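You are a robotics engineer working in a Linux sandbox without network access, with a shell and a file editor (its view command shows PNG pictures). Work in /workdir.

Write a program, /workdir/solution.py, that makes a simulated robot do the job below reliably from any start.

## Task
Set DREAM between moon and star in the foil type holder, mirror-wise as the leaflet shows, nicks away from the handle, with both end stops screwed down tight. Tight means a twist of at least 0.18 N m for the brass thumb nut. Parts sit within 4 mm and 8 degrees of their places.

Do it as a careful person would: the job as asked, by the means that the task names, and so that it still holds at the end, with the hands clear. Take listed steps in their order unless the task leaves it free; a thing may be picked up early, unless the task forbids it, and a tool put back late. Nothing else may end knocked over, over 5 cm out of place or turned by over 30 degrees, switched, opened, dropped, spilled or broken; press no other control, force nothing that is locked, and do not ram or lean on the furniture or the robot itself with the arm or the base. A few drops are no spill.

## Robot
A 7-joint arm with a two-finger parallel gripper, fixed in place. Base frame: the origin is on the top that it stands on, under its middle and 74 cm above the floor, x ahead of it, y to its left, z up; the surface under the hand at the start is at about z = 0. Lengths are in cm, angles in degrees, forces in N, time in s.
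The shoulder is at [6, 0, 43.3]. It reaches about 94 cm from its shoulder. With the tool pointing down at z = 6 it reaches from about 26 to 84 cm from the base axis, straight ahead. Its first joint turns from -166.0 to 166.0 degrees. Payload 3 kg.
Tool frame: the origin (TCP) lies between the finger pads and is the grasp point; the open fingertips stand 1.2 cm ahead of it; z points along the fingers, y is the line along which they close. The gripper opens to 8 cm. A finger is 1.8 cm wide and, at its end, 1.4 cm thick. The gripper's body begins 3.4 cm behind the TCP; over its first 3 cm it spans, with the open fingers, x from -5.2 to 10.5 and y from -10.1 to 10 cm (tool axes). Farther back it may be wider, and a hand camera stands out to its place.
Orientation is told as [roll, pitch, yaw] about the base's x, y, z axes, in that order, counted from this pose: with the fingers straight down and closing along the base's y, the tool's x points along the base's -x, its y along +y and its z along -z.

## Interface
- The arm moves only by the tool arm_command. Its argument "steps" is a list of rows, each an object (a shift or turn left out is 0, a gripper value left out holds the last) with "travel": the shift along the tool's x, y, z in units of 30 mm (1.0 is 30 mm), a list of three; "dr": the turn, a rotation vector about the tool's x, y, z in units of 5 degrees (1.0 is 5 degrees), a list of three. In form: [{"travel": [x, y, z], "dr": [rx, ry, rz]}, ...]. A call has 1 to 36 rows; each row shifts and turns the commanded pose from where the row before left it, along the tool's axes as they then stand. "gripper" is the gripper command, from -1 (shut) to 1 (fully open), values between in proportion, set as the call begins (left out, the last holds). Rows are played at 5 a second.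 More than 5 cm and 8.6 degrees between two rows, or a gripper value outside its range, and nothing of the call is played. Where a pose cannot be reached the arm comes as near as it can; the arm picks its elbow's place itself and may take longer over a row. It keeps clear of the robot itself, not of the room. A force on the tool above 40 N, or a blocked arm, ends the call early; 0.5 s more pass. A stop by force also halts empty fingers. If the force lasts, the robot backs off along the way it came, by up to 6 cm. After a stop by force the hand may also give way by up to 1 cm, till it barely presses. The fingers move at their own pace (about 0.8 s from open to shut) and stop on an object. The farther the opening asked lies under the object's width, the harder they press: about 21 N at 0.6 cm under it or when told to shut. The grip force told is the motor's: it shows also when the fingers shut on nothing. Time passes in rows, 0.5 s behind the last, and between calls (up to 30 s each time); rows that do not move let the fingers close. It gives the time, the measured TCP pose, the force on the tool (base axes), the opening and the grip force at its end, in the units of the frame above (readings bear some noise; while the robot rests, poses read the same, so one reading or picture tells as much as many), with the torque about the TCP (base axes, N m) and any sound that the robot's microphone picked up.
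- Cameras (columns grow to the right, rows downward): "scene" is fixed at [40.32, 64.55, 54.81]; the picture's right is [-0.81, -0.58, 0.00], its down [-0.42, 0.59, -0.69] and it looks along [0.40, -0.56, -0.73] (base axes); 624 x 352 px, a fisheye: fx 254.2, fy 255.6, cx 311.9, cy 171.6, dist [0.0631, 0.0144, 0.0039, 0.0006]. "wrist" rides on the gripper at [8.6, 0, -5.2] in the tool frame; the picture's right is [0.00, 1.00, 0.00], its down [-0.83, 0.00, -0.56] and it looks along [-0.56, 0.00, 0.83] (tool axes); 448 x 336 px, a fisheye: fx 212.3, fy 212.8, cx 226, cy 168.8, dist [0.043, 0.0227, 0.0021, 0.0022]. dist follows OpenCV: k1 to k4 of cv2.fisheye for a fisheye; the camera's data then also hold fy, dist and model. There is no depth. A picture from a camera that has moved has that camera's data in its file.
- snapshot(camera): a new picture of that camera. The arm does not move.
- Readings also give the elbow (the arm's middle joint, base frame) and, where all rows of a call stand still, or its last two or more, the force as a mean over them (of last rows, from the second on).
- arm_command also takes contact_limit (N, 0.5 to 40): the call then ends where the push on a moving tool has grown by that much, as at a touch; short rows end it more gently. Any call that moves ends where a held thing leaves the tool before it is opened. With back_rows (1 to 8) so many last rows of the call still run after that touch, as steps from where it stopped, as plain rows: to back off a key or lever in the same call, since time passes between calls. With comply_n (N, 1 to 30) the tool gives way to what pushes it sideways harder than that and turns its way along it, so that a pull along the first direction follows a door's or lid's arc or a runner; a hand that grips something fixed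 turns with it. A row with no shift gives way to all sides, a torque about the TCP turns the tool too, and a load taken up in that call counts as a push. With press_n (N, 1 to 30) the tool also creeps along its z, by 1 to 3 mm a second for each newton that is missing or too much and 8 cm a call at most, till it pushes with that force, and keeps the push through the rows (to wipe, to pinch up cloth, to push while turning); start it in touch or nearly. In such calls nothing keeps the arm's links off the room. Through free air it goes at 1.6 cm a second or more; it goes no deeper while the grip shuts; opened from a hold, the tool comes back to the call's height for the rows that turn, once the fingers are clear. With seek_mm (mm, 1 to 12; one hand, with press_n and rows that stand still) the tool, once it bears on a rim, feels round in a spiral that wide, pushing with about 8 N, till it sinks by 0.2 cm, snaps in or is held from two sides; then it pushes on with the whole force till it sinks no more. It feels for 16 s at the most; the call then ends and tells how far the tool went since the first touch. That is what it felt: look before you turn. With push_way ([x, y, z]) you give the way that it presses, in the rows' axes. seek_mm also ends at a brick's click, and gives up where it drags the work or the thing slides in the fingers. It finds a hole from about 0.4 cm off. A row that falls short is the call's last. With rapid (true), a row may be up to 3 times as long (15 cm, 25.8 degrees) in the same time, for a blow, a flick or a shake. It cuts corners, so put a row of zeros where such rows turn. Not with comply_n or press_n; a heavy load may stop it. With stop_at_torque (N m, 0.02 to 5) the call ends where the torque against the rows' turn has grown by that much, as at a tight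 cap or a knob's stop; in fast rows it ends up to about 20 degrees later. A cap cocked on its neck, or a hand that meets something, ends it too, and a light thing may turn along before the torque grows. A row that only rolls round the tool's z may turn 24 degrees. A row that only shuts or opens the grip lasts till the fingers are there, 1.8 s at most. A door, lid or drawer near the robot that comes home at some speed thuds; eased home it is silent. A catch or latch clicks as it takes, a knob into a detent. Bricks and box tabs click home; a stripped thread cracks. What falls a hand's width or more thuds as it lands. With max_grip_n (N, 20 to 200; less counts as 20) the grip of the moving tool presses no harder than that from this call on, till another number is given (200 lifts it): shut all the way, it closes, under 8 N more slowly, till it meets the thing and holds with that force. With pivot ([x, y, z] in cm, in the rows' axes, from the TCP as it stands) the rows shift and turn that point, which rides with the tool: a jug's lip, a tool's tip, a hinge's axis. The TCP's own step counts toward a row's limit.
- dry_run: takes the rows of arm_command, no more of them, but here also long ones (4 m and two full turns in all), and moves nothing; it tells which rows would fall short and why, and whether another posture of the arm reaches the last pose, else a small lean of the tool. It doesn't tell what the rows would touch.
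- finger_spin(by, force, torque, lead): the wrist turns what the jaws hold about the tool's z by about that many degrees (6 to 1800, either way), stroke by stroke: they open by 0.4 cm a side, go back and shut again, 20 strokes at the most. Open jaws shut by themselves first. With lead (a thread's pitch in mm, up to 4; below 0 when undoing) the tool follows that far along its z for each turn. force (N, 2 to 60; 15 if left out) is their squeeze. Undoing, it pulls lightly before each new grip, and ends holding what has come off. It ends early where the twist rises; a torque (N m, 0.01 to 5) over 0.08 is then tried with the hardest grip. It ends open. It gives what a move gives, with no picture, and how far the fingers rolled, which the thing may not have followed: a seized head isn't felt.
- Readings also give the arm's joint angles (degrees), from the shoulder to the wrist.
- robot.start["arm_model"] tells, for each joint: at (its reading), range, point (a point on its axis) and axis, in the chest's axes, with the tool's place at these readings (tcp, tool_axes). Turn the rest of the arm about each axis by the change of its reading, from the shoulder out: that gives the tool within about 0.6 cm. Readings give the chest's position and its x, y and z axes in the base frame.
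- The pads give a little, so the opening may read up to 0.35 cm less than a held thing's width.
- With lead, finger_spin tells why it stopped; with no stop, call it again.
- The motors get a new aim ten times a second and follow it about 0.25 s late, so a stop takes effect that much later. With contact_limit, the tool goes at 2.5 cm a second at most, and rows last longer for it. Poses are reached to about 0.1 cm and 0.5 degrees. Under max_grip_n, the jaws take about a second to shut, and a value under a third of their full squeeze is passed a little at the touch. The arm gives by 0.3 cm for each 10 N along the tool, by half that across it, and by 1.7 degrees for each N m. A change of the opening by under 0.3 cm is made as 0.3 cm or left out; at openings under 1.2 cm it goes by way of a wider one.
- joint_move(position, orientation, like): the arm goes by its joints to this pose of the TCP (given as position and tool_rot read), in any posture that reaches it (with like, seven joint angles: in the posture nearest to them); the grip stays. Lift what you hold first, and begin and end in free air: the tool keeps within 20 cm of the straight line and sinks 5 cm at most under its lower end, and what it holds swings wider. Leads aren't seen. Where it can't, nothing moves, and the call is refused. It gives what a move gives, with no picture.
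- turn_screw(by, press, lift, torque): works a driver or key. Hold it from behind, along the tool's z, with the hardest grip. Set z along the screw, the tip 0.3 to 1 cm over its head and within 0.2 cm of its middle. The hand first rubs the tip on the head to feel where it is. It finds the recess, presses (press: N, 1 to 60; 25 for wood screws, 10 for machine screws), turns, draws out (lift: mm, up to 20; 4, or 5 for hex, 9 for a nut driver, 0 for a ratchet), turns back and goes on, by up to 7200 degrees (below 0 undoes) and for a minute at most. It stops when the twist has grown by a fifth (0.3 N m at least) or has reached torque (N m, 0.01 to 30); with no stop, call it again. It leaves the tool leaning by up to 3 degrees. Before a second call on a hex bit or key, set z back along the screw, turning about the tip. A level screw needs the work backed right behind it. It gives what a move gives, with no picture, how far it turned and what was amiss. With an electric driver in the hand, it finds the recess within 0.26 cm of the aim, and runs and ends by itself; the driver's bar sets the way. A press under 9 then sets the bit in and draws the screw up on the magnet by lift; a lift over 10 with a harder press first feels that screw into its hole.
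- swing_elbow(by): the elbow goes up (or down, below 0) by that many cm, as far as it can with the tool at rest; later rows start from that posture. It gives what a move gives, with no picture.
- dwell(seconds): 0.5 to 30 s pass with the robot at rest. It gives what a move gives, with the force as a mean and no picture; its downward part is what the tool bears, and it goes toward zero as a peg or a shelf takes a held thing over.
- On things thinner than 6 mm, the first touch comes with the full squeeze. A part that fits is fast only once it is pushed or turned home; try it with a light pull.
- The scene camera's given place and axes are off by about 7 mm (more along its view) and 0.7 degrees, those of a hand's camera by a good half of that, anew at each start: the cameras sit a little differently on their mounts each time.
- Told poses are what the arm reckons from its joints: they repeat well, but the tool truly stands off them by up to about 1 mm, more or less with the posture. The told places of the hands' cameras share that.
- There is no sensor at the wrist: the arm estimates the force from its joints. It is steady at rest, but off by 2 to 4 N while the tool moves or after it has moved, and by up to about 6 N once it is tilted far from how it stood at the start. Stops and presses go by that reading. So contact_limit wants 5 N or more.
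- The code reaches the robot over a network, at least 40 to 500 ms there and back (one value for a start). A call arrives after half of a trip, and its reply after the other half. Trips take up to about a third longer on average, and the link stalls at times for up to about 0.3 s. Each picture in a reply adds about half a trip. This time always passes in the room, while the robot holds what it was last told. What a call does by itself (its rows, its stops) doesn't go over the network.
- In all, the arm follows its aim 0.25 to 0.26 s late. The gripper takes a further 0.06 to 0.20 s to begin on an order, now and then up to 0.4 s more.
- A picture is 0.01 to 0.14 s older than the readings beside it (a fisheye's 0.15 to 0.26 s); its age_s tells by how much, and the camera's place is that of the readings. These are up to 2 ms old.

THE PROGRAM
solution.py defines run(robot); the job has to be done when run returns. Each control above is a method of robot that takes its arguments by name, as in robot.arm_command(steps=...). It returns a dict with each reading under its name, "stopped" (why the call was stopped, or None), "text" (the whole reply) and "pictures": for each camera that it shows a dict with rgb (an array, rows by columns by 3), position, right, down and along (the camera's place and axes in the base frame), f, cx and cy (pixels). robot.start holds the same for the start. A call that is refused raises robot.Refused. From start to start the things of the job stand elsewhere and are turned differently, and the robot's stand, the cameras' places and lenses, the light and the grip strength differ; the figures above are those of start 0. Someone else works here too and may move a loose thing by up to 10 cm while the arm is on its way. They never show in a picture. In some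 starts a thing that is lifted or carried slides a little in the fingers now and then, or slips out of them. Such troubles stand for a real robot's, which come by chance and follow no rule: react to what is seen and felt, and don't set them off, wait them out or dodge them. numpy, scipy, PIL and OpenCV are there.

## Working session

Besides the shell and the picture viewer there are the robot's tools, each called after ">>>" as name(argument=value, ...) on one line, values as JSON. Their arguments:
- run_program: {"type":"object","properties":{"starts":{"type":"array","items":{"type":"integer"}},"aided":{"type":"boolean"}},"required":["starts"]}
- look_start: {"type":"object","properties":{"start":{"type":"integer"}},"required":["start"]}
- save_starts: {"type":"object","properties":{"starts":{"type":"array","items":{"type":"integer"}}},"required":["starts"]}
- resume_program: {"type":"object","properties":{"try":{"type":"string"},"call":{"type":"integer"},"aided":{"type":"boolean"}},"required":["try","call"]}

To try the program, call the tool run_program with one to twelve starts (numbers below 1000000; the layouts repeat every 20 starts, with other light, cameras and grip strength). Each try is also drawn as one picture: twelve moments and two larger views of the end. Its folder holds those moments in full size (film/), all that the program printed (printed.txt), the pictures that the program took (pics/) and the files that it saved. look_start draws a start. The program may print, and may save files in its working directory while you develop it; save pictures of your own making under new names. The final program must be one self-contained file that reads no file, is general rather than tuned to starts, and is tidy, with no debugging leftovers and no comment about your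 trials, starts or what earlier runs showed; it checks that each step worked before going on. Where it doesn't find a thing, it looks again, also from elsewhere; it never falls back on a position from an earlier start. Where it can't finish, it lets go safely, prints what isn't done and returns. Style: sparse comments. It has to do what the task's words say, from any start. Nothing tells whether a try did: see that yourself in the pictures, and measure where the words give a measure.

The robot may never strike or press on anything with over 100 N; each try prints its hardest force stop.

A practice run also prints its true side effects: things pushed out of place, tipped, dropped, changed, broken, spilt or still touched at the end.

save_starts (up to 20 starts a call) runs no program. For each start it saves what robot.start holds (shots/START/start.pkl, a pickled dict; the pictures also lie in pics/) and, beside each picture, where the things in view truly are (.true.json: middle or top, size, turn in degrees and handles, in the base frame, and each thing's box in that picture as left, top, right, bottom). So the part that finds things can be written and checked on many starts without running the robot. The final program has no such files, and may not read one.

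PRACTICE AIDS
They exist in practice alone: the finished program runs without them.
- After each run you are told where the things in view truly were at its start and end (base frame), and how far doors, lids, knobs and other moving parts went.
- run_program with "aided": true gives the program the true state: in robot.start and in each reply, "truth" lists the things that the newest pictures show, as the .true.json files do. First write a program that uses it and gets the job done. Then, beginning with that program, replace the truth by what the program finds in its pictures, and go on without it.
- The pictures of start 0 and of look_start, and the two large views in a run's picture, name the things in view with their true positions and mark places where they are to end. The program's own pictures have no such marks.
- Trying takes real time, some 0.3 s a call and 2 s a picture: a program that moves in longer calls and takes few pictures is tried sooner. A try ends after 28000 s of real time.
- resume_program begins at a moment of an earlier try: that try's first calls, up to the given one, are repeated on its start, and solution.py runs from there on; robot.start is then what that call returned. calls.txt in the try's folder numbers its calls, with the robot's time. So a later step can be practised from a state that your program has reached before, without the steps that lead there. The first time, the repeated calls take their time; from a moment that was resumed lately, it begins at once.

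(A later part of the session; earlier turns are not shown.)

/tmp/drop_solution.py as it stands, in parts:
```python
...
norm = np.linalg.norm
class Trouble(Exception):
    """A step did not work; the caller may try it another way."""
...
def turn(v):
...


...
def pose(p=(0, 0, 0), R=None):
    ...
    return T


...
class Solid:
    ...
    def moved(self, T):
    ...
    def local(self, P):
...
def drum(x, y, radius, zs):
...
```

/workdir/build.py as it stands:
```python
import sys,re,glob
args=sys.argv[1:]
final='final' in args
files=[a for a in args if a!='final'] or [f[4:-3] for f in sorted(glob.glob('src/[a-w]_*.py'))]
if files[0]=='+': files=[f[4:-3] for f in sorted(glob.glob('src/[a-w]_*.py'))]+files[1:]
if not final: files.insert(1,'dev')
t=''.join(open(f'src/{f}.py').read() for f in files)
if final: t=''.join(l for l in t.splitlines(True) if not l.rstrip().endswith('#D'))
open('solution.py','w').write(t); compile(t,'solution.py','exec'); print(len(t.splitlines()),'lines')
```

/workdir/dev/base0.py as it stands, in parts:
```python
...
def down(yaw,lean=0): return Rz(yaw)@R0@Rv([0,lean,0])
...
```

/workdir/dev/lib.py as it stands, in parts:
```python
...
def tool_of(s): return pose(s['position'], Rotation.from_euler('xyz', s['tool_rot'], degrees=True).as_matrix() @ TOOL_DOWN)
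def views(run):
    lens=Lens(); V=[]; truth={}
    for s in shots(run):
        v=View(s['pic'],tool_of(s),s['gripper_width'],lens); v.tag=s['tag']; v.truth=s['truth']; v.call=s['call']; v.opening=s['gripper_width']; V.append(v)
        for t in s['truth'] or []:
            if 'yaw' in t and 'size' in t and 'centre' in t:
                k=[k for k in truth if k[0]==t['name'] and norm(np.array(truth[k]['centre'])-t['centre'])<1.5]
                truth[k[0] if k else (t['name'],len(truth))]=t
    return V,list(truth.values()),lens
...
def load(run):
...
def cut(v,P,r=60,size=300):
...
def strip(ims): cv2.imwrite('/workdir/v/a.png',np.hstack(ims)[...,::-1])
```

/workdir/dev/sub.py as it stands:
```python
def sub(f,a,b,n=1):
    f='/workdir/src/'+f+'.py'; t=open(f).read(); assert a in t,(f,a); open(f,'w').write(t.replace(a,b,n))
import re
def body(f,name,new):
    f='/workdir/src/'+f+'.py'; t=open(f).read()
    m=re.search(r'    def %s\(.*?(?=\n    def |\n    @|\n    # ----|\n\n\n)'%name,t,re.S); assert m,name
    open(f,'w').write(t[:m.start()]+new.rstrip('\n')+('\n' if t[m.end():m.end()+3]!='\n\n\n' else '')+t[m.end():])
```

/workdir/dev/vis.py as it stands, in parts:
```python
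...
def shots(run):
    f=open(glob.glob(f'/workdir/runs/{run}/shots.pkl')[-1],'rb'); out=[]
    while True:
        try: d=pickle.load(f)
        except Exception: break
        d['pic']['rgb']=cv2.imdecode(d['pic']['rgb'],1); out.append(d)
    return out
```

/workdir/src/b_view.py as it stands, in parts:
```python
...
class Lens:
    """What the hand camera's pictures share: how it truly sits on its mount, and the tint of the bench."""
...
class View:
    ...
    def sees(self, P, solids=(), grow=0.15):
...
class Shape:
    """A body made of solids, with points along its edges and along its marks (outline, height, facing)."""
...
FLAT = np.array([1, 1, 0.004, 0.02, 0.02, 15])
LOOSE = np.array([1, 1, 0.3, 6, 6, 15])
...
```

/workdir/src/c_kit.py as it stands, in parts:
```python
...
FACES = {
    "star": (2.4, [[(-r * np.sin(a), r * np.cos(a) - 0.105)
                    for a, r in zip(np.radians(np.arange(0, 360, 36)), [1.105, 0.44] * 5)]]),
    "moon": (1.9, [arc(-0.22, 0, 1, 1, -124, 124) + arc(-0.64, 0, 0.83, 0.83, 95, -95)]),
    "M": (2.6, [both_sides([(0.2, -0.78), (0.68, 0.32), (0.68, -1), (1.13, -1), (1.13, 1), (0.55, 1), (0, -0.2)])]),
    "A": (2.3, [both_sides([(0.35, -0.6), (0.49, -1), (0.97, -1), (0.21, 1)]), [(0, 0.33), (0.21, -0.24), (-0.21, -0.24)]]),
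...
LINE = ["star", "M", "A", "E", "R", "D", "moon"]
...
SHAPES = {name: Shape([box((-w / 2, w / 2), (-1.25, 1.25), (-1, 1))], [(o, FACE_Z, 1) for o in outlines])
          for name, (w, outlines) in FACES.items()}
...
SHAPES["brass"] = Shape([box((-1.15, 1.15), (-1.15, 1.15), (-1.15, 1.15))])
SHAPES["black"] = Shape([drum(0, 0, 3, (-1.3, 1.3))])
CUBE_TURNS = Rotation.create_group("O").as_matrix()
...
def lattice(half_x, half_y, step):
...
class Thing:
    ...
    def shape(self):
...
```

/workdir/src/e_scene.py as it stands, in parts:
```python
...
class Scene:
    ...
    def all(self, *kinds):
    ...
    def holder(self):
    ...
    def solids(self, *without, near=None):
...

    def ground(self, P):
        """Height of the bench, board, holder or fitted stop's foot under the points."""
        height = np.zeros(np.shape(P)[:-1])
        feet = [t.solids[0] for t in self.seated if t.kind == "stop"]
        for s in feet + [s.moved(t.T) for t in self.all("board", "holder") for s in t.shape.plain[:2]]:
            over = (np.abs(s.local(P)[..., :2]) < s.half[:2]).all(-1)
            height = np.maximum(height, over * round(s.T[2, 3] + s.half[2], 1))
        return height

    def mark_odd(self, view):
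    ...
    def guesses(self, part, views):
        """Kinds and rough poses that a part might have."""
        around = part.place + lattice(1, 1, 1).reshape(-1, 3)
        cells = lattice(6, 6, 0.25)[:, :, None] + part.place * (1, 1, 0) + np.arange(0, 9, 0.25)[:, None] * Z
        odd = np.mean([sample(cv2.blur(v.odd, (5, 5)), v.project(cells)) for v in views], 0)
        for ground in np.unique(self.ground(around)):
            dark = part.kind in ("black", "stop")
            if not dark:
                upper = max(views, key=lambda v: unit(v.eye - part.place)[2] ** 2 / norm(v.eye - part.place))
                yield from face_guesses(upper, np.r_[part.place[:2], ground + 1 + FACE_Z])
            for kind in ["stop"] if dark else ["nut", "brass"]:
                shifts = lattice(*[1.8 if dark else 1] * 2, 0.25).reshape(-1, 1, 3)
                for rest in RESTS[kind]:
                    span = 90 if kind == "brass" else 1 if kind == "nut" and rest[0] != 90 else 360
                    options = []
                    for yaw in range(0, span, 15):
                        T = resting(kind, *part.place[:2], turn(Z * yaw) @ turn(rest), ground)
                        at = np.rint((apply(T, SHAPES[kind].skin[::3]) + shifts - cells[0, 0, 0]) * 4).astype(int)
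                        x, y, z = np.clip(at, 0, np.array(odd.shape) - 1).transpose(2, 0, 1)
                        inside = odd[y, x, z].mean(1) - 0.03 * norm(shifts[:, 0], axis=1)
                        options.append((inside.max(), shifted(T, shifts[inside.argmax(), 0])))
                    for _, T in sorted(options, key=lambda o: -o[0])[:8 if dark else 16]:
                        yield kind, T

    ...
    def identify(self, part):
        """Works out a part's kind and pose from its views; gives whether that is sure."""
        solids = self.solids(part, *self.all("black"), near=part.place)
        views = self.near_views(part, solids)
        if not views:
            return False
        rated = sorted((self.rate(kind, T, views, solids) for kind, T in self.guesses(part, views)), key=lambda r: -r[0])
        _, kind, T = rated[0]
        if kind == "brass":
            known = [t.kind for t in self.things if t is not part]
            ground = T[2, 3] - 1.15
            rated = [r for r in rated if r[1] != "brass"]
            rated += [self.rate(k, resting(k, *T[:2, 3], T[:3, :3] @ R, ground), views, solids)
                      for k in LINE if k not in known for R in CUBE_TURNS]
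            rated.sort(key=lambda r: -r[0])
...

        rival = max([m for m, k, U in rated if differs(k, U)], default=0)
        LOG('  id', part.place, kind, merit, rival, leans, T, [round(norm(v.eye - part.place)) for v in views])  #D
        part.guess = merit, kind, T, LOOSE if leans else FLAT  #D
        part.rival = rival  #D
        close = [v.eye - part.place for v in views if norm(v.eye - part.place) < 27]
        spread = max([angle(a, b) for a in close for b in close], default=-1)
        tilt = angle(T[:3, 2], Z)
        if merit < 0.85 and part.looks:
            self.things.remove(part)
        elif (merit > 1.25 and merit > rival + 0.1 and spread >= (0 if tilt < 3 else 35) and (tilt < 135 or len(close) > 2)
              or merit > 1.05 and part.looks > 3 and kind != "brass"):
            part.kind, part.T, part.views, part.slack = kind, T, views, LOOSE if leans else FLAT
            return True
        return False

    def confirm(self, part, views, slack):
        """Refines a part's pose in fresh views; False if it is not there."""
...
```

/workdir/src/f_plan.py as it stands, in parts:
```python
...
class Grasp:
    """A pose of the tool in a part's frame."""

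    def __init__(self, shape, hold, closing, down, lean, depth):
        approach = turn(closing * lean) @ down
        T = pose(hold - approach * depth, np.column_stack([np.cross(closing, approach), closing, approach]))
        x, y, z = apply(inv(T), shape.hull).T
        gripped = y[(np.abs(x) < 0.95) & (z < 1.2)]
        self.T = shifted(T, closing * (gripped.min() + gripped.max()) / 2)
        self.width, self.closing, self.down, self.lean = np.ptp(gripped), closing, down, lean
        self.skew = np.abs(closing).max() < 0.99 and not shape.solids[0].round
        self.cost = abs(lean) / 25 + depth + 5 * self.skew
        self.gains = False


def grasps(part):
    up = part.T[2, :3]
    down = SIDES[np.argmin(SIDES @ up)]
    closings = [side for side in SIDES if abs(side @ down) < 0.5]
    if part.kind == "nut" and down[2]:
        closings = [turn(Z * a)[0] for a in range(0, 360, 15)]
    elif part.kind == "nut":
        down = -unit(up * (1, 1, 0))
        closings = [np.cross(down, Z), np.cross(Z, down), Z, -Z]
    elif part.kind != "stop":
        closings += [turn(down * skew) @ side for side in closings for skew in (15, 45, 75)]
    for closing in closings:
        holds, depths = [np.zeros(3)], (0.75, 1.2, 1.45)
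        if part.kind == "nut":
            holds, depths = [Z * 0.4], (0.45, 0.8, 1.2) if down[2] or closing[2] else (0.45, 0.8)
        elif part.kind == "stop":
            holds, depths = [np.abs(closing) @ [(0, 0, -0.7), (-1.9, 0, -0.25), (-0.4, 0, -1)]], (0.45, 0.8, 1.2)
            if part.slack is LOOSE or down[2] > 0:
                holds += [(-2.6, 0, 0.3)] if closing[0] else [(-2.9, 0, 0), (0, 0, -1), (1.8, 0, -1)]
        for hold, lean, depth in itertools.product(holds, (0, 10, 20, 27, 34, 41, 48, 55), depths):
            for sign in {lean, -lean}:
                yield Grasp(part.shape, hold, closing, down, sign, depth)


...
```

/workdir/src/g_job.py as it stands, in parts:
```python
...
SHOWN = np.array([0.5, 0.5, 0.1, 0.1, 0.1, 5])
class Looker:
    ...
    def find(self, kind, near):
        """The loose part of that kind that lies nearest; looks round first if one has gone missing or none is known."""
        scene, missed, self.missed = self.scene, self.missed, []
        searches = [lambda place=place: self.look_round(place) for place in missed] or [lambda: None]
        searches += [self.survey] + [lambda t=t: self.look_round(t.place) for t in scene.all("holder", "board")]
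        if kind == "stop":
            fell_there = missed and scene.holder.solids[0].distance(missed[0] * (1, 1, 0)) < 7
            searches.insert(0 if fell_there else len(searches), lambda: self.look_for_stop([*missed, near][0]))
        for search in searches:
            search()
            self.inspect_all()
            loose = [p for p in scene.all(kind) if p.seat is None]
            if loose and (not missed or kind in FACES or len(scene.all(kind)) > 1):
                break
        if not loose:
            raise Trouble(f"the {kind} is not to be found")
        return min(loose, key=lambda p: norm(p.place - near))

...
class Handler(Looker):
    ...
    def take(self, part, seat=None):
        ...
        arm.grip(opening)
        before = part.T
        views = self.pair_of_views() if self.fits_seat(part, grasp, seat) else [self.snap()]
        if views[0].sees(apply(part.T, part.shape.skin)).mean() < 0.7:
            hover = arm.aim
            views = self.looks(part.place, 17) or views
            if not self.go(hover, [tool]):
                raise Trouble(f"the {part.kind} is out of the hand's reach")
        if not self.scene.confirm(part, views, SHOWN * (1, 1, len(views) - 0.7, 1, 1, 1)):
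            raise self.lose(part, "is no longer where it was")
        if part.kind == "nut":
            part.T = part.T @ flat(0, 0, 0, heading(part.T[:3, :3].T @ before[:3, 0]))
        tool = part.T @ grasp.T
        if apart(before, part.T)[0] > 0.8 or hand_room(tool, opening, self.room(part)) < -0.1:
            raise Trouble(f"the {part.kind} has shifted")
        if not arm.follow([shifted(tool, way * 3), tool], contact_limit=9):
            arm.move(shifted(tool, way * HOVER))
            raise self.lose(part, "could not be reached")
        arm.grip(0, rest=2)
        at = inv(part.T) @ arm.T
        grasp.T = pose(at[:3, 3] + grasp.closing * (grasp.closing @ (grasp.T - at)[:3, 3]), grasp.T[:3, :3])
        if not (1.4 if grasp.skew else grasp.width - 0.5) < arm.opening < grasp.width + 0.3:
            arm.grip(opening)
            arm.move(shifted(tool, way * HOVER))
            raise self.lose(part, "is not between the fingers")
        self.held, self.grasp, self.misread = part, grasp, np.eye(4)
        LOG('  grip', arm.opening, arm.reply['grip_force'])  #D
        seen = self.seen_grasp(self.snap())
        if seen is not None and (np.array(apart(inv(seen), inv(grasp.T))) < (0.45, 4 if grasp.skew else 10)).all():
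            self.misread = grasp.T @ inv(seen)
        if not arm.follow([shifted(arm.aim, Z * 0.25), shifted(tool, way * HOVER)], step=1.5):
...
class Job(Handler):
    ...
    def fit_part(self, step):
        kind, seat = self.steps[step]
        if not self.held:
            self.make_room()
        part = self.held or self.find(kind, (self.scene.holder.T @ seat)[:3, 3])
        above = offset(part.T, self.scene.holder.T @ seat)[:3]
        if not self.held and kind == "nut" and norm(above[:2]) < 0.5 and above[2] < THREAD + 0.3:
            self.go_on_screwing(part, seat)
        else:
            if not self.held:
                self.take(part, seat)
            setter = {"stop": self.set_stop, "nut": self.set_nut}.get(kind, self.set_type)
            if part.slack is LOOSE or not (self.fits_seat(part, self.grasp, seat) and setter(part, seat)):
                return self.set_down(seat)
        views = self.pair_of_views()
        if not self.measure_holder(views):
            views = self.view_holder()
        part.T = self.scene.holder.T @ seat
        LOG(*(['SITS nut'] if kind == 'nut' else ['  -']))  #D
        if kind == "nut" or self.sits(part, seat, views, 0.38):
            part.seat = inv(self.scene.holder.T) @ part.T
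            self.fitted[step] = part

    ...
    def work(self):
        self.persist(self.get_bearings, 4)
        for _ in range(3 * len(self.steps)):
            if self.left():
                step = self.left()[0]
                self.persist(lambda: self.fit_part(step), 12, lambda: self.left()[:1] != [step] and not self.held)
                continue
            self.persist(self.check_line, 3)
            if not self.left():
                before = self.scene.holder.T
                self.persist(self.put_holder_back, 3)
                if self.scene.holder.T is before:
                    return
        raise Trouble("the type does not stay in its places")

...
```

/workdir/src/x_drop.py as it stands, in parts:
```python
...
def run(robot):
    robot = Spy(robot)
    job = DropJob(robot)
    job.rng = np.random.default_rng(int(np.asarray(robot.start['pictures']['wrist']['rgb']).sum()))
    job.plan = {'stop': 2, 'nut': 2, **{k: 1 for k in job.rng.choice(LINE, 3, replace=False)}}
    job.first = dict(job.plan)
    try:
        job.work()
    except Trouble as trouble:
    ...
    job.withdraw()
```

>>> run_program(starts=[122,137,138,129,131], aided=true)

```text
start 122: the program ran to its end; ended at 3829 s after 2336 calls; force stops 0; side effects: none; picture: runs/023_start122/film.png
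truly, at the start (base frame, cm): foil type holder middle [33.0, 30.0, 1.7], turned 0.0 degrees; star ornament middle [70.5, 15.5, 1.2], turned 172.0 degrees; brass letter m middle [-1.2, 32.8, 2.4], turned 176.0 degrees; brass letter a middle [62.7, 21.0, 2.4], turned -1.0 degrees; brass letter e middle [5.8, 32.0, 2.4], turned -1.0 degrees; brass letter r middle [-5.4, 26.6, 2.4], turned -13.0 degrees; brass letter d middle [72.6, 28.6, 2.4], turned -79.0 degrees; moon ornament middle [1.5, 25.8, 2.4], turned 80.0 degrees; black end stop middle [-3.1, 39.8, 2.5], turned 86.0 degrees; black end stop middle [64.5, 35.7, 2.5], turned 80.0 degrees; brass thumb nut middle [-9.5, 42.0, 1.0], turned 93.0 degrees; brass thumb nut middle [63.2, 47.6, 1.0], turned 126.0 degrees; foil type leaflet middle [38.2, 56.6, 13.3], turned -1.0 degrees; brass letter k middle [8.5, 24.9, 2.4], turned -7.0 degrees; first type board middle [2.4, 33.2, 0.6], turned -7.0 degrees
truly, at the end (base frame, cm): foil type holder middle [35.1, 32.8, 1.7], turned 1.0 degrees; star ornament middle [28.6, 28.8, 3.6], turned 0.0 degrees; brass letter m middle [31.1, 28.8, 3.6], turned 0.0 degrees; brass letter a middle [33.8, 28.9, 3.6], turned 1.0 degrees; brass letter e middle [35.8, 28.9, 3.6], turned 3.0 degrees; brass letter r middle [16.7, 43.3, 1.6], turned 82.0 degrees; brass letter d middle [40.0, 28.9, 3.6], turned 1.0 degrees; moon ornament middle [42.1, 29.0, 3.6], turned 1.0 degrees; black end stop middle [24.1, 28.7, 2.3], turned -180.0 degrees; black end stop middle [46.2, 29.1, 2.3], turned 1.0 degrees; brass thumb nut middle [22.4, 28.7, 2.7], turned -62.0 degrees; brass thumb nut middle [47.9, 29.1, 2.7], turned -66.0 degrees; brass letter k middle [8.4, 24.9, 2.4], turned -7.0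 degrees; first type board middle [2.4, 33.2, 0.6], turned -7.0 degrees; foil type leaflet middle [38.2, 56.6, 13.3], turned -1.0 degrees
Not done [10] the R is not to be found

start 137: the program ran to its end; ended at 2557 s after 1421 calls; force stops 0; side effects: none; picture: runs/023_start137/film.png
truly, at the start (base frame, cm): foil type holder middle [43.0, 30.0, 1.7], turned 0.0 degrees; star ornament middle [86.7, 19.0, 1.2], turned -38.0 degrees; brass letter m middle [6.7, 30.8, 2.4], turned 176.0 degrees; brass letter a middle [67.1, 25.1, 2.4], turned -8.0 degrees; brass letter e middle [13.6, 30.0, 2.4], turned -1.0 degrees; brass letter r middle [2.4, 24.6, 2.4], turned -13.0 degrees; brass letter d middle [74.2, 29.7, 2.4], turned -179.0 degrees; moon ornament middle [9.4, 23.8, 2.4], turned 80.0 degrees; black end stop middle [6.3, 38.7, 2.5], turned -7.0 degrees; black end stop middle [69.9, 39.5, 2.5], turned -2.0 degrees; brass thumb nut middle [10.7, 47.5, 1.0], turned 98.0 degrees; brass thumb nut middle [61.7, 28.5, 1.2], turned -115.0 degrees; dollar coin middle [18.0, 79.0, 18.1], turned -90.0 degrees; foil type leaflet middle [42.7, 57.5, 13.3], turned 4.0 degrees; dollar coin middle [18.0, 85.0, 18.1], turned -90.0 degrees; first type board middle [10.2, 31.2, 0.6], turned -7.0 degrees
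truly, at the end (base frame, cm): foil type holder middle [43.0, 30.0, 1.7], turned 0.0 degrees; star ornament middle [86.7, 19.0, 1.2], turned -38.0 degrees; brass letter m middle [6.7, 30.8, 2.4], turned 176.0 degrees; brass letter a middle [67.1, 25.1, 2.4], turned -8.0 degrees; brass letter e middle [13.6, 30.0, 2.4], turned -1.0 degrees; brass letter r middle [2.4, 24.6, 2.4], turned -13.0 degrees; brass letter d middle [74.2, 29.7, 2.4], turned -179.0 degrees; moon ornament middle [9.4, 23.8, 2.4], turned 80.0 degrees; black end stop middle [31.9, 26.1, 2.3], turned 180.0 degrees; black end stop middle [54.0, 26.1, 2.3], turned 0.0 degrees; brass thumb nut middle [30.2, 26.1, 2.7], turned 128.0 degrees; brass thumb nut middle [34.2, 25.6, 4.6], turned -29.0 degrees; first type board middle [10.2, 31.2, 0.6], turned -7.0 degrees; brass letter k middle [16.3, 23.0, 2.4], turned -7.0 degrees
Not done [3, 4, 5, 6, 7, 8, 9, 10] the nut is not to be found

start 138: the program ran to its end; ended at 1141 s after 669 calls; force stops 0; side effects: none; picture: runs/023_start138/film.png
truly, at the start (base frame, cm): foil type holder middle [43.0, 30.0, 1.7], turned 0.0 degrees; star ornament middle [61.6, 20.7, 1.3], turned 89.0 degrees; brass letter m middle [11.3, 30.3, 2.4], turned -177.0 degrees; brass letter a middle [68.8, 23.4, 2.4], turned 4.0 degrees; brass letter e middle [19.1, 31.1, 2.4], turned -101.0 degrees; brass letter r middle [7.9, 23.6, 2.4], turned -6.0 degrees; brass letter d middle [78.0, 30.0, 2.4], turned -91.0 degrees; moon ornament middle [14.9, 23.6, 2.4], turned 87.0 degrees; black end stop middle [7.4, 39.3, 2.5], turned -150.0 degrees; black end stop middle [68.5, 38.1, 2.5], turned 10.0 degrees; brass thumb nut middle [14.5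, 48.5, 1.0], turned 132.0 degrees; brass thumb nut middle [83.2, 30.1, 2.2], turned 141.0 degrees; foil type leaflet middle [42.0, 60.2, 13.3], turned 0.0 degrees; brass letter l middle [71.1, 30.6, 2.4], turned -167.0 degrees; brass letter k middle [21.9, 23.7, 2.4], turned 0.0 degrees; second type board middle [74.4, 32.0, 0.6], turned 10.0 degrees
truly, at the end (base frame, cm): foil type holder middle [43.0, 30.0, 1.7], turned 0.0 degrees; star ornament middle [61.6, 20.7, 1.3], turned 89.0 degrees; brass letter m middle [11.3, 30.3, 2.4], turned -177.0 degrees; brass letter a middle [68.8, 23.4, 2.4], turned 4.0 degrees; brass letter e middle [19.1, 31.1, 2.4], turned -101.0 degrees; brass letter r middle [7.9, 23.6, 2.4], turned -6.0 degrees; brass letter d middle [78.0, 30.0, 2.4], turned -91.0 degrees; moon ornament middle [14.9, 23.6, 2.4], turned 87.0 degrees; black end stop middle [32.0, 26.1, 2.3], turned 179.0 degrees; black end stop middle [54.1, 26.2, 2.3], turned -1.0 degrees; brass thumb nut middle [44.9, 21.6, 1.3], turned 130.0 degrees; brass thumb nut middle [83.2, 30.1, 2.2], turned 141.0 degrees; first type board middle [14.8, 31.1, 0.6], turned 0.0 degrees; brass letter k middle [21.9, 23.7, 2.4], turned 0.0 degrees; foil type leaflet middle [42.0, 60.2, 13.3], turned 0.0 degrees
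Not done [2, 3, 4, 5, 6, 7, 8, 9, 10] the nut is out of the hand's reach

start 129: the program ran to its end; ended at 3284 s after 1965 calls; force stops 0; side effects: none; picture: runs/023_start129/film.png
truly, at the start (base frame, cm): foil type holder middle [33.0, 30.0, 1.7], turned 0.0 degrees; star ornament middle [56.0, 19.1, 1.2], turned -33.0 degrees; brass letter m middle [-3.6, 32.9, 2.4], turned -179.0 degrees; brass letter a middle [57.7, 26.0, 2.4], turned -9.0 degrees; brass letter e middle [3.4, 32.7, 2.4], turned 4.0 degrees; brass letter r middle [-7.3, 26.3, 2.4], turned -8.0 degrees; brass letter d middle [68.5, 32.2, 2.4], turned -87.0 degrees; moon ornament middle [-0.3, 26.1, 2.4], turned 85.0 degrees; black end stop middle [-7.2, 41.7, 2.5], turned -174.0 degrees; black end stop middle [60.6, 40.4, 2.5], turned -3.0 degrees; brass thumb nut middle [3.4, 40.9, 2.2], turned 64.0 degrees; brass thumb nut middle [76.4, 36.7, 2.2], turned 15.0 degrees; brass letter p middle [64.7, 25.6, 2.4], turned -6.0 degrees; brass letter l middle [61.5, 32.5, 2.4], turned -180.0 degrees; second type board middle [65.1, 33.1, 0.6], turned -3.0 degrees
truly, at the end (base frame, cm): foil type holder middle [35.5, 32.8, 1.7], turned 0.0 degrees; star ornament middle [28.9, 29.0, 3.6], turned -1.0 degrees; brass letter m middle [31.5, 29.0, 3.6], turned 0.0 degrees; brass letter a middle [38.7, 30.9, 4.4], turned 26.0 degrees; brass letter e middle [3.4, 32.7, 2.4], turned 4.0 degrees; brass letter r middle [-7.3, 26.3, 2.4], turned -8.0 degrees; brass letter d middle [68.5, 32.2, 2.4], turned -87.0 degrees; moon ornament middle [-0.3, 26.1, 2.4], turned 85.0 degrees; black end stop middle [24.5, 29.0, 2.3], turned 180.0 degrees; black end stop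 middle [46.6, 28.9, 2.3], turned 0.0 degrees; brass thumb nut middle [22.7, 29.0, 2.7], turned 157.0 degrees; brass thumb nut middle [48.3, 28.9, 2.7], turned -58.0 degrees; brass letter p middle [64.7, 25.6, 2.4], turned -6.0 degrees; brass letter l middle [61.5, 32.5, 2.4], turned -180.0 degrees; second type board middle [65.1, 33.1, 0.6], turned -3.0 degrees
Not done [6, 7, 8, 9, 10] the A is not to be found

start 131: the program ran to its end; ended at 2009 s after 1081 calls; force stops 1, the hardest at 40 N; side effects: none; picture: runs/023_start131/film.png
truly, at the start (base frame, cm): foil type holder middle [28.0, 30.0, 1.7], turned 0.0 degrees; star ornament middle [69.3, 19.7, 2.4], turned 67.0 degrees; brass letter m middle [-9.0, 32.1, 2.4], turned -179.0 degrees; brass letter a middle [52.9, 20.9, 2.4], turned 0.0 degrees; brass letter e middle [-3.4, 31.2, 2.4], turned -57.0 degrees; brass letter r middle [-12.8, 25.5, 2.4], turned -8.0 degrees; brass letter d middle [59.9, 29.5, 2.4], turned 69.0 degrees; moon ornament middle [-5.8, 25.2, 2.4], turned 85.0 degrees; black end stop middle [-12.6, 41.3, 2.5], turned 101.0 degrees; black end stop middle [53.5, 35.6, 2.5], turned 6.0 degrees; brass thumb nut middle [-3.3, 38.1, 2.2], turned 49.0 degrees; brass thumb nut middle [70.8, 41.5, 1.3], turned 94.0 degrees; brass letter p middle [59.9, 21.7, 2.4], turned 3.0 degrees; brass letter l middle [55.7, 28.0, 2.4], turned -171.0 degrees; second type board middle [59.0, 29.1, 0.6], turned 6.0 degrees
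truly, at the end (base frame, cm): foil type holder middle [30.7, 33.9, 1.7], turned -13.0 degrees; star ornament middle [69.3, 19.7, 2.4], turned 67.0 degrees; brass letter m middle [-9.0, 32.1, 2.4], turned -179.0 degrees; brass letter a middle [52.9, 20.9, 2.4], turned 0.0 degrees; brass letter e middle [-3.4, 31.2, 2.4], turned -57.0 degrees; brass letter r middle [-12.8, 25.5, 2.4], turned -8.0 degrees; brass letter d middle [59.9, 29.5, 2.4], turned 69.0 degrees; moon ornament middle [-5.8, 25.2, 2.4], turned 85.0 degrees; black end stop middle [19.1, 32.5, 2.3], turned 167.0 degrees; black end stop middle [40.6, 27.8, 2.3], turned -14.0 degrees; brass thumb nut middle [17.4, 32.9, 2.7], turned -60.0 degrees; brass thumb nut middle [41.2, 7.2, 1.0], turned 25.0 degrees; brass letter p middle [59.9, 21.7, 2.4], turned 3.0 degrees; brass letter l middle [55.7, 28.0, 2.4], turned -171.0 degrees; second type board middle [59.0, 29.1, 0.6], turned 6.0 degrees
Not done [3, 4, 5, 6, 7, 8, 9, 10] the nut is not between the fingers
```

```bash
cd /workdir && python3 build.py > /dev/null; sed -i 's/s\[:900\]/s[:2500]/' dev/sm; dev/sm 023_ | sed "s/!dropped on purpose@[0-9]* //g; s/is no longer where it was/gone/g; s/is out of hand's reach/noreach/g; s/is not to be found/nf/g; s/is not between fingers/nbf/g; s/dry@[0-9x]* //g; s/POSTURE@[0-9x]* //g; s/ B[0-9.]*@[0-9x]*/ B/g; s/ .*stop@[0-9]*//" | cut -c1-420
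cat > dev/k4.py <<'EOF'
from lib import *
import collections
def tail(run,n):
    q=collections.deque(maxlen=n); f=open(f'/workdir/runs/{run}/shots.pkl','rb')
    try:
        while 1: q.append(pickle.load(f))
    except EOFError: pass
    for s in q: s['pic']['rgb']=cv2.imdecode(s['pic']['rgb'],1)
    return q
ims=[]
for run,P in (('023_start122',(16.7,43.3,1.6)),('023_start137',(34.2,25.6,4.6)),('023_start138',(44.9,21.6,1.3)),('023_start129',(38.7,30.9,4.4)),('023_start131',(41.2,7.2,1))):
    P=np.array(P); S=tail(run,50); lens=Lens()
    V=[View(s['pic'],tool_of(s),s['gripper_width'],lens) for s in S]
    V=sorted([v for v in V if v.sees(P+lattice(2,2,1).reshape(-1,3)).mean()>.8],key=lambda v:norm(v.eye-P))
    ims.append(cut(V[0],P,60,240))
strip(ims)
EOF
cd dev; python3 k4.py; grep -v "  mv \|  dry" ../runs/023_start131/log.txt | grep -v "^ \|^Trou\|^$" | tail -9 | cut -c1-150;  grep "gripper': -1" ../runs/023_start131/log.txt | tail -1 | cut -c1-150
```

```text
023_start122 DROP@266 !nut nbf@318 !nut nbf@374x2 !nut nbf@472 down@519x3 B nut@809 DROP@819 !nut nbf@865 !nut nbf@934 !nut nbf@987 !nut nbf@1040 down@1095 !nut nbf@1113 down@1153 B nut@1316 down@1326 star@1364 M@1397 DROP@1411 down@1437 !A gone@1447 down@1502 A@1540 down@1550 DROP@1570 down@1599 E@1635 moon@1667 down@1681 D@1719 down@1729 DROP@1749 !R nf@1849x10
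023_start129 DROP@258 !nut gone@287 down@400 down@422 nut@643 down@653 DROP@673 !nut noreach@695x3 !nut noreach@889 !nut gone@926 !nut noreach@944 down@979 nut@1098 down@1108 star@1146 DROP@1160 down@1210x2 M@1264 DROP@1278 !A nf@1378x11
023_start131 DROP@282 nut@459 down@469x2 DROP@505 !nut nbf@553 !arm stopped in row 31: arm was blocked (arm near robot's body)@616 !nut nf@701 !nut nf@777 !nut nf@853 !nut nf@929 !nut nbf@989 down@1035x2
023_start137 DROP@267 down@293x2 nut@443 down@457 DROP@477 !nut nf@584x5 !nut nf@1057 !nut nf@1140 !nut nf@1245x2 !nut nf@1420
023_start138 DROP@420 !nut noreach@445x11
1059|321   id [23.61,28.76,2.2] nut 0.60 0.58 False <[24.06,28.65,2.28] yaw -12.1 up [-0.21,-0.98,0.0]> [17, 37, 41]
1063|322   id [31.31,42.62,1.2] L 0.29 0.18 False <[32.21,41.66,1.0] yaw 129.3 up [-0.0,0.0,1.0]> [14, 23, 45]
1066|322 take nut <[41.56,8.11,1.28] yaw 105.5 up [0.96,0.27,0.0]> close [1.0,0.0,-0.0] lean 48 [-0.0,0.54,0.99] 3.96
1068|323   confirm nut 1.42 [-0.03,-0.03,0.02,-0.0,0.0,1.27]
1070|323   grip 2.51 42.60
1071|323   hold 0.78 [0.4,0.01,-0.39,-0.24,-6.31,0.17]
1074|324 set down <[41.05,7.23,1.13] yaw -90.0 up [-0.14,0.0,0.99]>
1075|324   hold 0.70 [-0.03,-0.02,-0.08,-0.12,-5.25,0.09]
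1080|324   confirm nut 1.70 [-0.0,0.04,-0.0,-0.0,0.0,-0.28]
1070|323   mv 2 [42.48,8.36,1.83] [-0.01,0.02,-0.01] [-0.2, 47.9, 16.5] F [-1.97,-1.07,2.35] w 2.51 {'gripper': -1.0}
```

View /workdir/v/a.png

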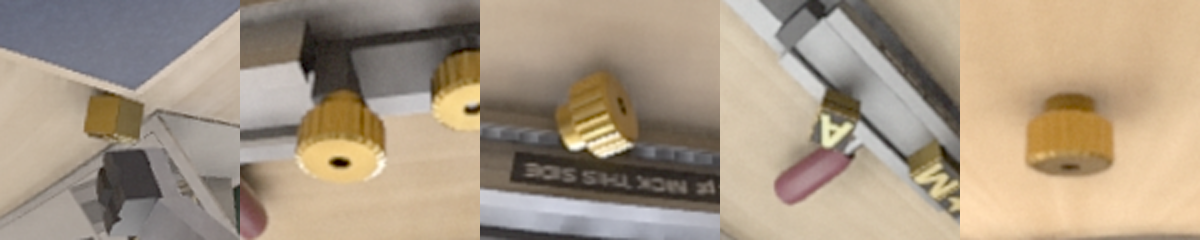

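```bash
cd /workdir && grep -B9 "not between" runs/023_start122/log.txt | grep "take nut\|gripper': -1\|confirm nut" | sed 's/mv .* w /w /; s/{.*//' | awk '{printf "%s%s", $0, (/ w /?"\n":" ")}' | sed 's/[0-9]*|[0-9]*  *\(confirm nut\|w\)/\1/g' | cut -c1-200 | head -9; grep -h -A8 "take nut.* up \[[-0-9.]*,[-0-9.]*,-\?0.[0-2][0-9]*\]" runs/01[89]_*/log.txt runs/02[0-3]_*/log.txt | grep "take nut\|  grip \|not between" | sed 's/.*take nut.*close \(\[[^]]*\]\) lean \([-0-9]*\) .*/\1 \2/; s/.*grip.*/OK/; s/.*not between.*/MISS/; s/-//g' | awk '/^\[/{k=($1 ~ /1.0\]/ ? "axial":"across") " " $2; next} {n[k " " $0]++} END{for (i in n) printf "%s:%d; ", i, n[i]}'; echo; grep -h -B1 "arm was blocked" runs/0[12][0-9]_*/log.txt | grep " mv .*blocked" | cut -c1-125 | head -8
```

```text
312|84 take nut <[40.79,29.26,3.68] yaw -42.5 up [-0.68,-0.74,0.0]> close [0.0,0.0,1.0] lean 10 [-0.21,1.18,0.0] 3.40 confirm nut 1.32 [-0.08,-0.05,-0.02,-0.01,0.01,-3.94] w 2.79 
368|104 take nut <[40.7,29.24,3.68] yaw -45.8 up [-0.72,-0.7,-0.0]> close [0.0,0.0,1.0] lean 10 [-0.21,1.18,0.0] 3.40 confirm nut 1.44 [0.12,-0.13,-0.0,-0.0,0.0,3.39] w 2.73 
418|126 take nut <[41.02,29.34,3.68] yaw -45.6 up [-0.71,-0.7,0.0]> close [0.0,0.0,1.0] lean 10 [-0.21,1.18,0.0] 3.40 confirm nut 1.37 [-0.03,-0.11,0.0,-0.01,0.01,-1.77] w 2.70 
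466|148 take nut <[41.15,29.34,3.68] yaw -46.4 up [-0.72,-0.69,0.0]> close [0.0,0.0,1.0] lean 10 [-0.21,1.18,0.0] 3.40 confirm nut 1.37 [-0.13,-0.1,-0.0,-0.0,0.0,-1.04] w 2.73 
859|215 take nut <[40.16,29.45,3.58] yaw -62.5 up [-0.89,-0.46,-0.0]> close [0.0,0.0,1.0] lean 10 [-0.21,1.18,0.0] 2.80 confirm nut 1.34 [0.07,-0.08,0.01,0.0,-0.0,6.38] w 2.48 
928|234 take nut <[40.35,29.37,3.58] yaw -44.6 up [-0.7,-0.71,-0.0]> close [0.0,0.0,1.0] lean 0 [-0.0,1.2,0.0] 3.40 confirm nut 1.23 [0.03,0.02,0.0,-0.0,0.0,-0.96] w 2.48 
981|255 take nut <[40.25,29.16,3.58] yaw 123.9 up [0.83,0.56,-0.0]> close [-0.0,-0.0,-1.0] lean 10 [0.21,1.18,0.0] 2.80 confirm nut 1.34 [-0.02,0.03,0.0,-0.0,0.0,0.17] w 2.45 
1034|274 take nut <[40.09,29.3,3.58] yaw -58.0 up [-0.85,-0.53,-0.0]> close [0.0,0.0,1.0] lean 10 [-0.21,1.18,0.0] 3.40 confirm nut 1.31 [0.03,-0.12,-0.01,0.01,-0.01,8.64] w 2.48 
1103|293 take nut <[43.24,13.19,1.0] yaw -31.4 up [-0.0,-0.0,1.0]> close [0.5,-0.87,0.0] lean 0 [0.0,0.0,0.85] 3.95 confirm nut 1.13 [-0.07,0.03,-0.1,-0.0,-0.01,-0.13] w 1.98 
across 0 OK:6; across 20 OK:1; across 34 OK:1; axial 0 MISS:3; across 41 OK:1; across 27 OK:7; across 10 OK:3; axial 0 OK:2; axial 10 MISS:7; across 48 OK:12; 
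58|24   mv 15 [-8.16,31.87,8.55] [0.66,0.94,0.21] [1.4, 3.6, 57.4] F [-0.7,1.1,-0.1] w 7.99 stopped in row 14: the arm was bl
551|51   mv 11 [-7.72,33.13,7.9] [1.62,0.74,0.1] [0.1, -0.1, 53.9] F [-0.3,-0.3,0.6] w 3.40 stopped in row 10: the arm was bl
566|52   mv 2 [-7.41,33.25,8.13] [0.88,1.38,0.15] [0.1, 0.0, 57.9] F [-0.2,1.7,0.1] w 3.90 stopped in row 2: the arm was bloc
643|70   mv 12 [-8.13,29.93,8.55] [1.09,-0.13,0.83] [0.2, 5.1, 37.8] F [0.7,0.2,-1.4] w 4.18 stopped in row 11: the arm was b
956|132   mv 4 [-2.01,29.51,7.45] [0.66,0.54,0.08] [0.4, 0.4, -93.1] F [1.4,-0.3,-0.5] w 3.40 stopped in row 3: the arm was b
667|109   mv 36 [-7.75,32.52,7.58] [1.64,0.6,0.15] [0.0, 0.2, -121.0] F [2.5,-0.6,-0.6] w 3.42 stopped in row 36: the arm was
157|46   mv 2 [-11.15,39.09,2.91] [0.04,0.03,3.04] [0.2, 0.1, 42.2] F [-0.2,0.5,-1.5] w 4.04 {'contact_limit': 9} stopped in 
1135|238   mv 12 [-5.58,30.26,10.78] [0.83,0.15,-0.2] [-2.7, 5.5, 62.2] F [-0.1,-0.2,-1.2] w 3.90 stopped in row 11: the arm 
```

```bash
cd /workdir && grep "  id \[1[5-8]\.[0-9]*,4[2-4]" runs/023_start122/log.txt | head -5 | cut -c1-150; awk -F'|' '$1>477' runs/023_start137/log.txt | grep "  id \[3[3-6]\.[0-9]*,2[4-7]"  | head -4 | cut -c1-150; awk -F'|' '$1>1278' runs/023_start129/log.txt | grep "  id \[\(3[7-9]\|40\)\.[0-9]*,\(29\|3[0-2]\)" | head -4 | cut -c1-150; grep -n "M@\|nut" runs/023_start131/log.txt | awk -F'[:|]' '$2>505 && $2<1000' | grep "take\|nut 1\.\|nut 0\.[89]" | cut -d: -f2- | head -6 | cut -c1-150
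```

```text
1810|412   id [16.84,43.44,1.2] R 1.27 1.27 False <[16.73,43.46,1.3] yaw -98.1 up [-0.0,-0.0,-1.0]> [17, 42, 48]
1813|414   id [16.84,43.44,1.2] nut 1.15 1.13 False <[16.57,43.4,1.0] yaw 4.3 up [0.0,-0.0,1.0]> [15, 17, 42]
1816|416   id [16.84,43.44,1.2] nut 1.06 1.05 False <[16.62,43.39,1.28] yaw 88.1 up [1.0,-0.03,-0.0]> [15, 15, 17]
1819|418   id [16.84,43.44,1.2] nut 1.11 1.10 False <[17.07,43.43,1.28] yaw -90.0 up [-1.0,0.0,0.0]> [15, 15, 15]
490|91   id [34.14,25.85,2.7] nut 0.63 0.60 False <[33.97,25.9,2.78] yaw -50.4 up [-0.77,-0.64,0.0]> [14, 26, 26]
536|103   id [34.24,25.93,2.7] nut 1.25 0.89 True <[33.6,25.31,3.05] yaw -0.6 up [0.07,0.1,0.99]> [17, 41, 43]
539|106   id [34.24,25.93,2.7] nut 0.69 0.67 False <[33.21,25.39,2.0] yaw -10.4 up [-0.0,-0.0,1.0]> [14, 17, 41]
584|131   id [33.66,25.42,2.7] nut 0.77 0.71 False <[34.14,26.33,2.78] yaw -85.3 up [-1.0,-0.08,0.0]> [14, 26, 31]
1291|288   id [38.79,30.63,2.2] nut 1.22 1.21 False <[39.06,30.74,3.68] yaw -91.2 up [-1.0,0.02,-0.0]> [14, 27, 27]
1294|291   id [38.79,30.63,2.2] nut 1.19 1.05 True <[38.53,30.83,3.55] yaw 9.2 up [-0.01,-0.04,1.0]> [14, 14, 27]
1297|295   id [38.79,30.63,2.2] nut 1.04 1.02 False <[38.92,30.68,3.68] yaw 26.8 up [0.45,-0.89,0.0]> [14, 14, 14]
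1302|299   id [38.79,30.63,2.2] nut 1.04 1.02 False <[38.92,30.68,3.68] yaw 26.8 up [0.45,-0.89,0.0]> [14, 14, 14]
518|94   id [31.38,31.81,2.2] nut 1.11 1.10 False <[31.32,31.82,3.68] yaw -74.6 up [-0.96,-0.27,0.0]> [14, 27, 27]
521|96   id [31.38,31.81,2.2] nut 1.11 1.02 False <[31.11,32.05,3.68] yaw -60.7 up [-0.87,-0.49,0.0]> [14, 14, 27]
524|100   id [31.38,31.81,2.2] nut 1.07 1.03 False <[31.31,31.77,3.68] yaw -75.7 up [-0.97,-0.25,-0.0]> [14, 14, 14]
527|103   id [31.38,31.81,2.2] nut 1.07 1.03 False <[31.31,31.77,3.68] yaw -75.7 up [-0.97,-0.25,-0.0]> [14, 14, 14]
547|116 take nut <[31.31,31.77,3.68] yaw -75.7 up [-0.97,-0.25,-0.0]> close [0.0,0.0,1.0] lean 0 [0.0,1.2,0.0] 3.40
549|116   confirm nut 1.06 [0.03,-0.01,-0.0,-0.0,0.0,-3.83]
```

```bash
cd /workdir/dev && grep -c lump ../src/e_scene.py; cat > e7.py <<'EOF'
from sub import *
sub('c_kit','SHAPES["black"] =','SHAPES["lump"] = Shape([drum(0, 0, 1.5, (-1.15, 1.15))])\nSHAPES["black"] =')
body('e_scene','ground','''    def ground(self, P):
        """Height of the bench, board, holder or fitted stop under the points."""
        height = np.zeros(np.shape(P)[:-1])
        stops = [s for t in self.seated if t.kind == "stop" for s in t.solids]
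        for s in stops + [s.moved(t.T) for t in self.all("board", "holder") for s in t.shape.plain[:4]]:
            over = (np.abs(s.local(P)[..., :2]) < s.half[:2]).all(-1)
            height = np.maximum(height, over * round(s.T[2, 3] + s.half[2], 1))
        return height
''')
sub('e_scene','around = part.place + lattice(1, 1, 1).reshape(-1, 3)','around = part.place + lattice(1, 1, 0.5).reshape(-1, 3)')
sub('e_scene','''        if merit < 0.85 and part.looks:
            self.things.remove(part)
        elif (merit > 1.25 and merit > rival + 0.1 and spread >= (0 if tilt < 3 else 35) and (tilt < 135 or len(close) > 2)
              or merit > 1.05 and part.looks > 3 and kind != "brass"):
            part.kind, part.T, part.views, part.slack = kind, T, views, LOOSE if leans else FLAT
            return True
        return False
''','''        sure = merit > max(1.25, rival + 0.1) and spread >= (0 if tilt < 3 else 35) and (tilt < 135 or len(close) > 2)
        likely = merit > 1.05 and part.looks > 3 and kind != "brass" and len(self.all(kind)) < (1 if kind in FACES else 2)
        if merit < 0.85 and part.looks:
            self.things.remove(part)
        elif sure or likely:
            part.kind, part.T, part.views, part.slack = kind, T, views, LOOSE if leans else FLAT
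        elif part.looks > 4 and part.kind == "brass":
            part.kind, part.T, part.slack = "lump", pose(T[:3, 3]), LOOSE
''')
sub('e_scene','''        """Works out a part's kind and pose from its views; gives whether that is sure."""''','''        """Works out a part's kind and pose from its views; brass that stays unclear counts as a lump."""''')
sub('e_scene','''        if not views:
            return False
        rated =''','''        if not views:
            return
        rated =''')
sub('f_plan','''    """A pose of the tool in a part's frame."""''','''    """A pose of the tool in a part's frame. In a skew grasp the part may turn as the fingers close."""''')
sub('f_plan','self.skew = np.abs(closing).max() < 0.99 and not shape.solids[0].round',
 'self.skew = shape is SHAPES["lump"] or (abs(closing[2]) > 0.1 if shape.solids[0].round else np.abs(closing).max() < 0.99)')
sub('f_plan','if part.kind == "nut" and down[2]:','if part.kind in ("nut", "lump") and down[2]:')
sub('f_plan','closings = [np.cross(down, Z), np.cross(Z, down), Z, -Z]','closings = [turn(down * a) @ Z for a in range(0, 360, 45)]')
sub('f_plan','''        if part.kind == "nut":
            holds, depths = [Z * 0.4], (0.45, 0.8, 1.2) if down[2] or closing[2] else (0.45, 0.8)
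''','''        if part.kind == "lump":
            depths = (0.45, 0.8, 1.2)
        elif part.kind == "nut":
            holds, depths = [Z * 0.4], (0.45, 0.8, 1.2) if down[2] or abs(closing[2]) > 0.1 else (0.45, 0.8)
''')
sub('g_job','''        if not loose:
            raise Trouble(f"the {kind} is not to be found")
''','''        spares_known = all(scene.all(k) for k in FACES if k not in LINE)
        loose = loose or [p for p in scene.all("lump") if spares_known or norm(p.place - scene.holder.place) < 15]
        if not loose:
            raise Trouble(f"the {kind} is not to be found")
''')
sub('g_job','if not self.scene.confirm(part, views, SHOWN * (1, 1, len(views) - 0.7, 1, 1, 1)):','if part.kind != "lump" and not self.scene.confirm(part, views, SHOWN * (1, 1, len(views) - 0.7, 1, 1, 1)):')
sub('g_job','''        if not (1.4 if grasp.skew else grasp.width - 0.5) < arm.opening < grasp.width + 0.3:
''','''        least, most = (1.4, opening - 0.3) if grasp.skew else (grasp.width - 0.5, grasp.width + 0.3)
        if not least < arm.opening < most:
''')
sub('g_job','if not self.held and kind == "nut" and norm','if not self.held and part.kind == "nut" and norm')
sub('g_job','self.fit_part(step), 12,','self.fit_part(step), 18,')
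EOF
python3 e7.py; grep -n "identify" t*.py | head -5; cd ..; sed -i "s/job.plan = {'stop': 2, 'nut': 2,/job.plan = {'nut': 2,/" src/x_drop.py; python3 build.py + x_drop
```

```text
0
t6.py:13:        p.views+=C; ok=sc.identify(p)
2215 lines
```

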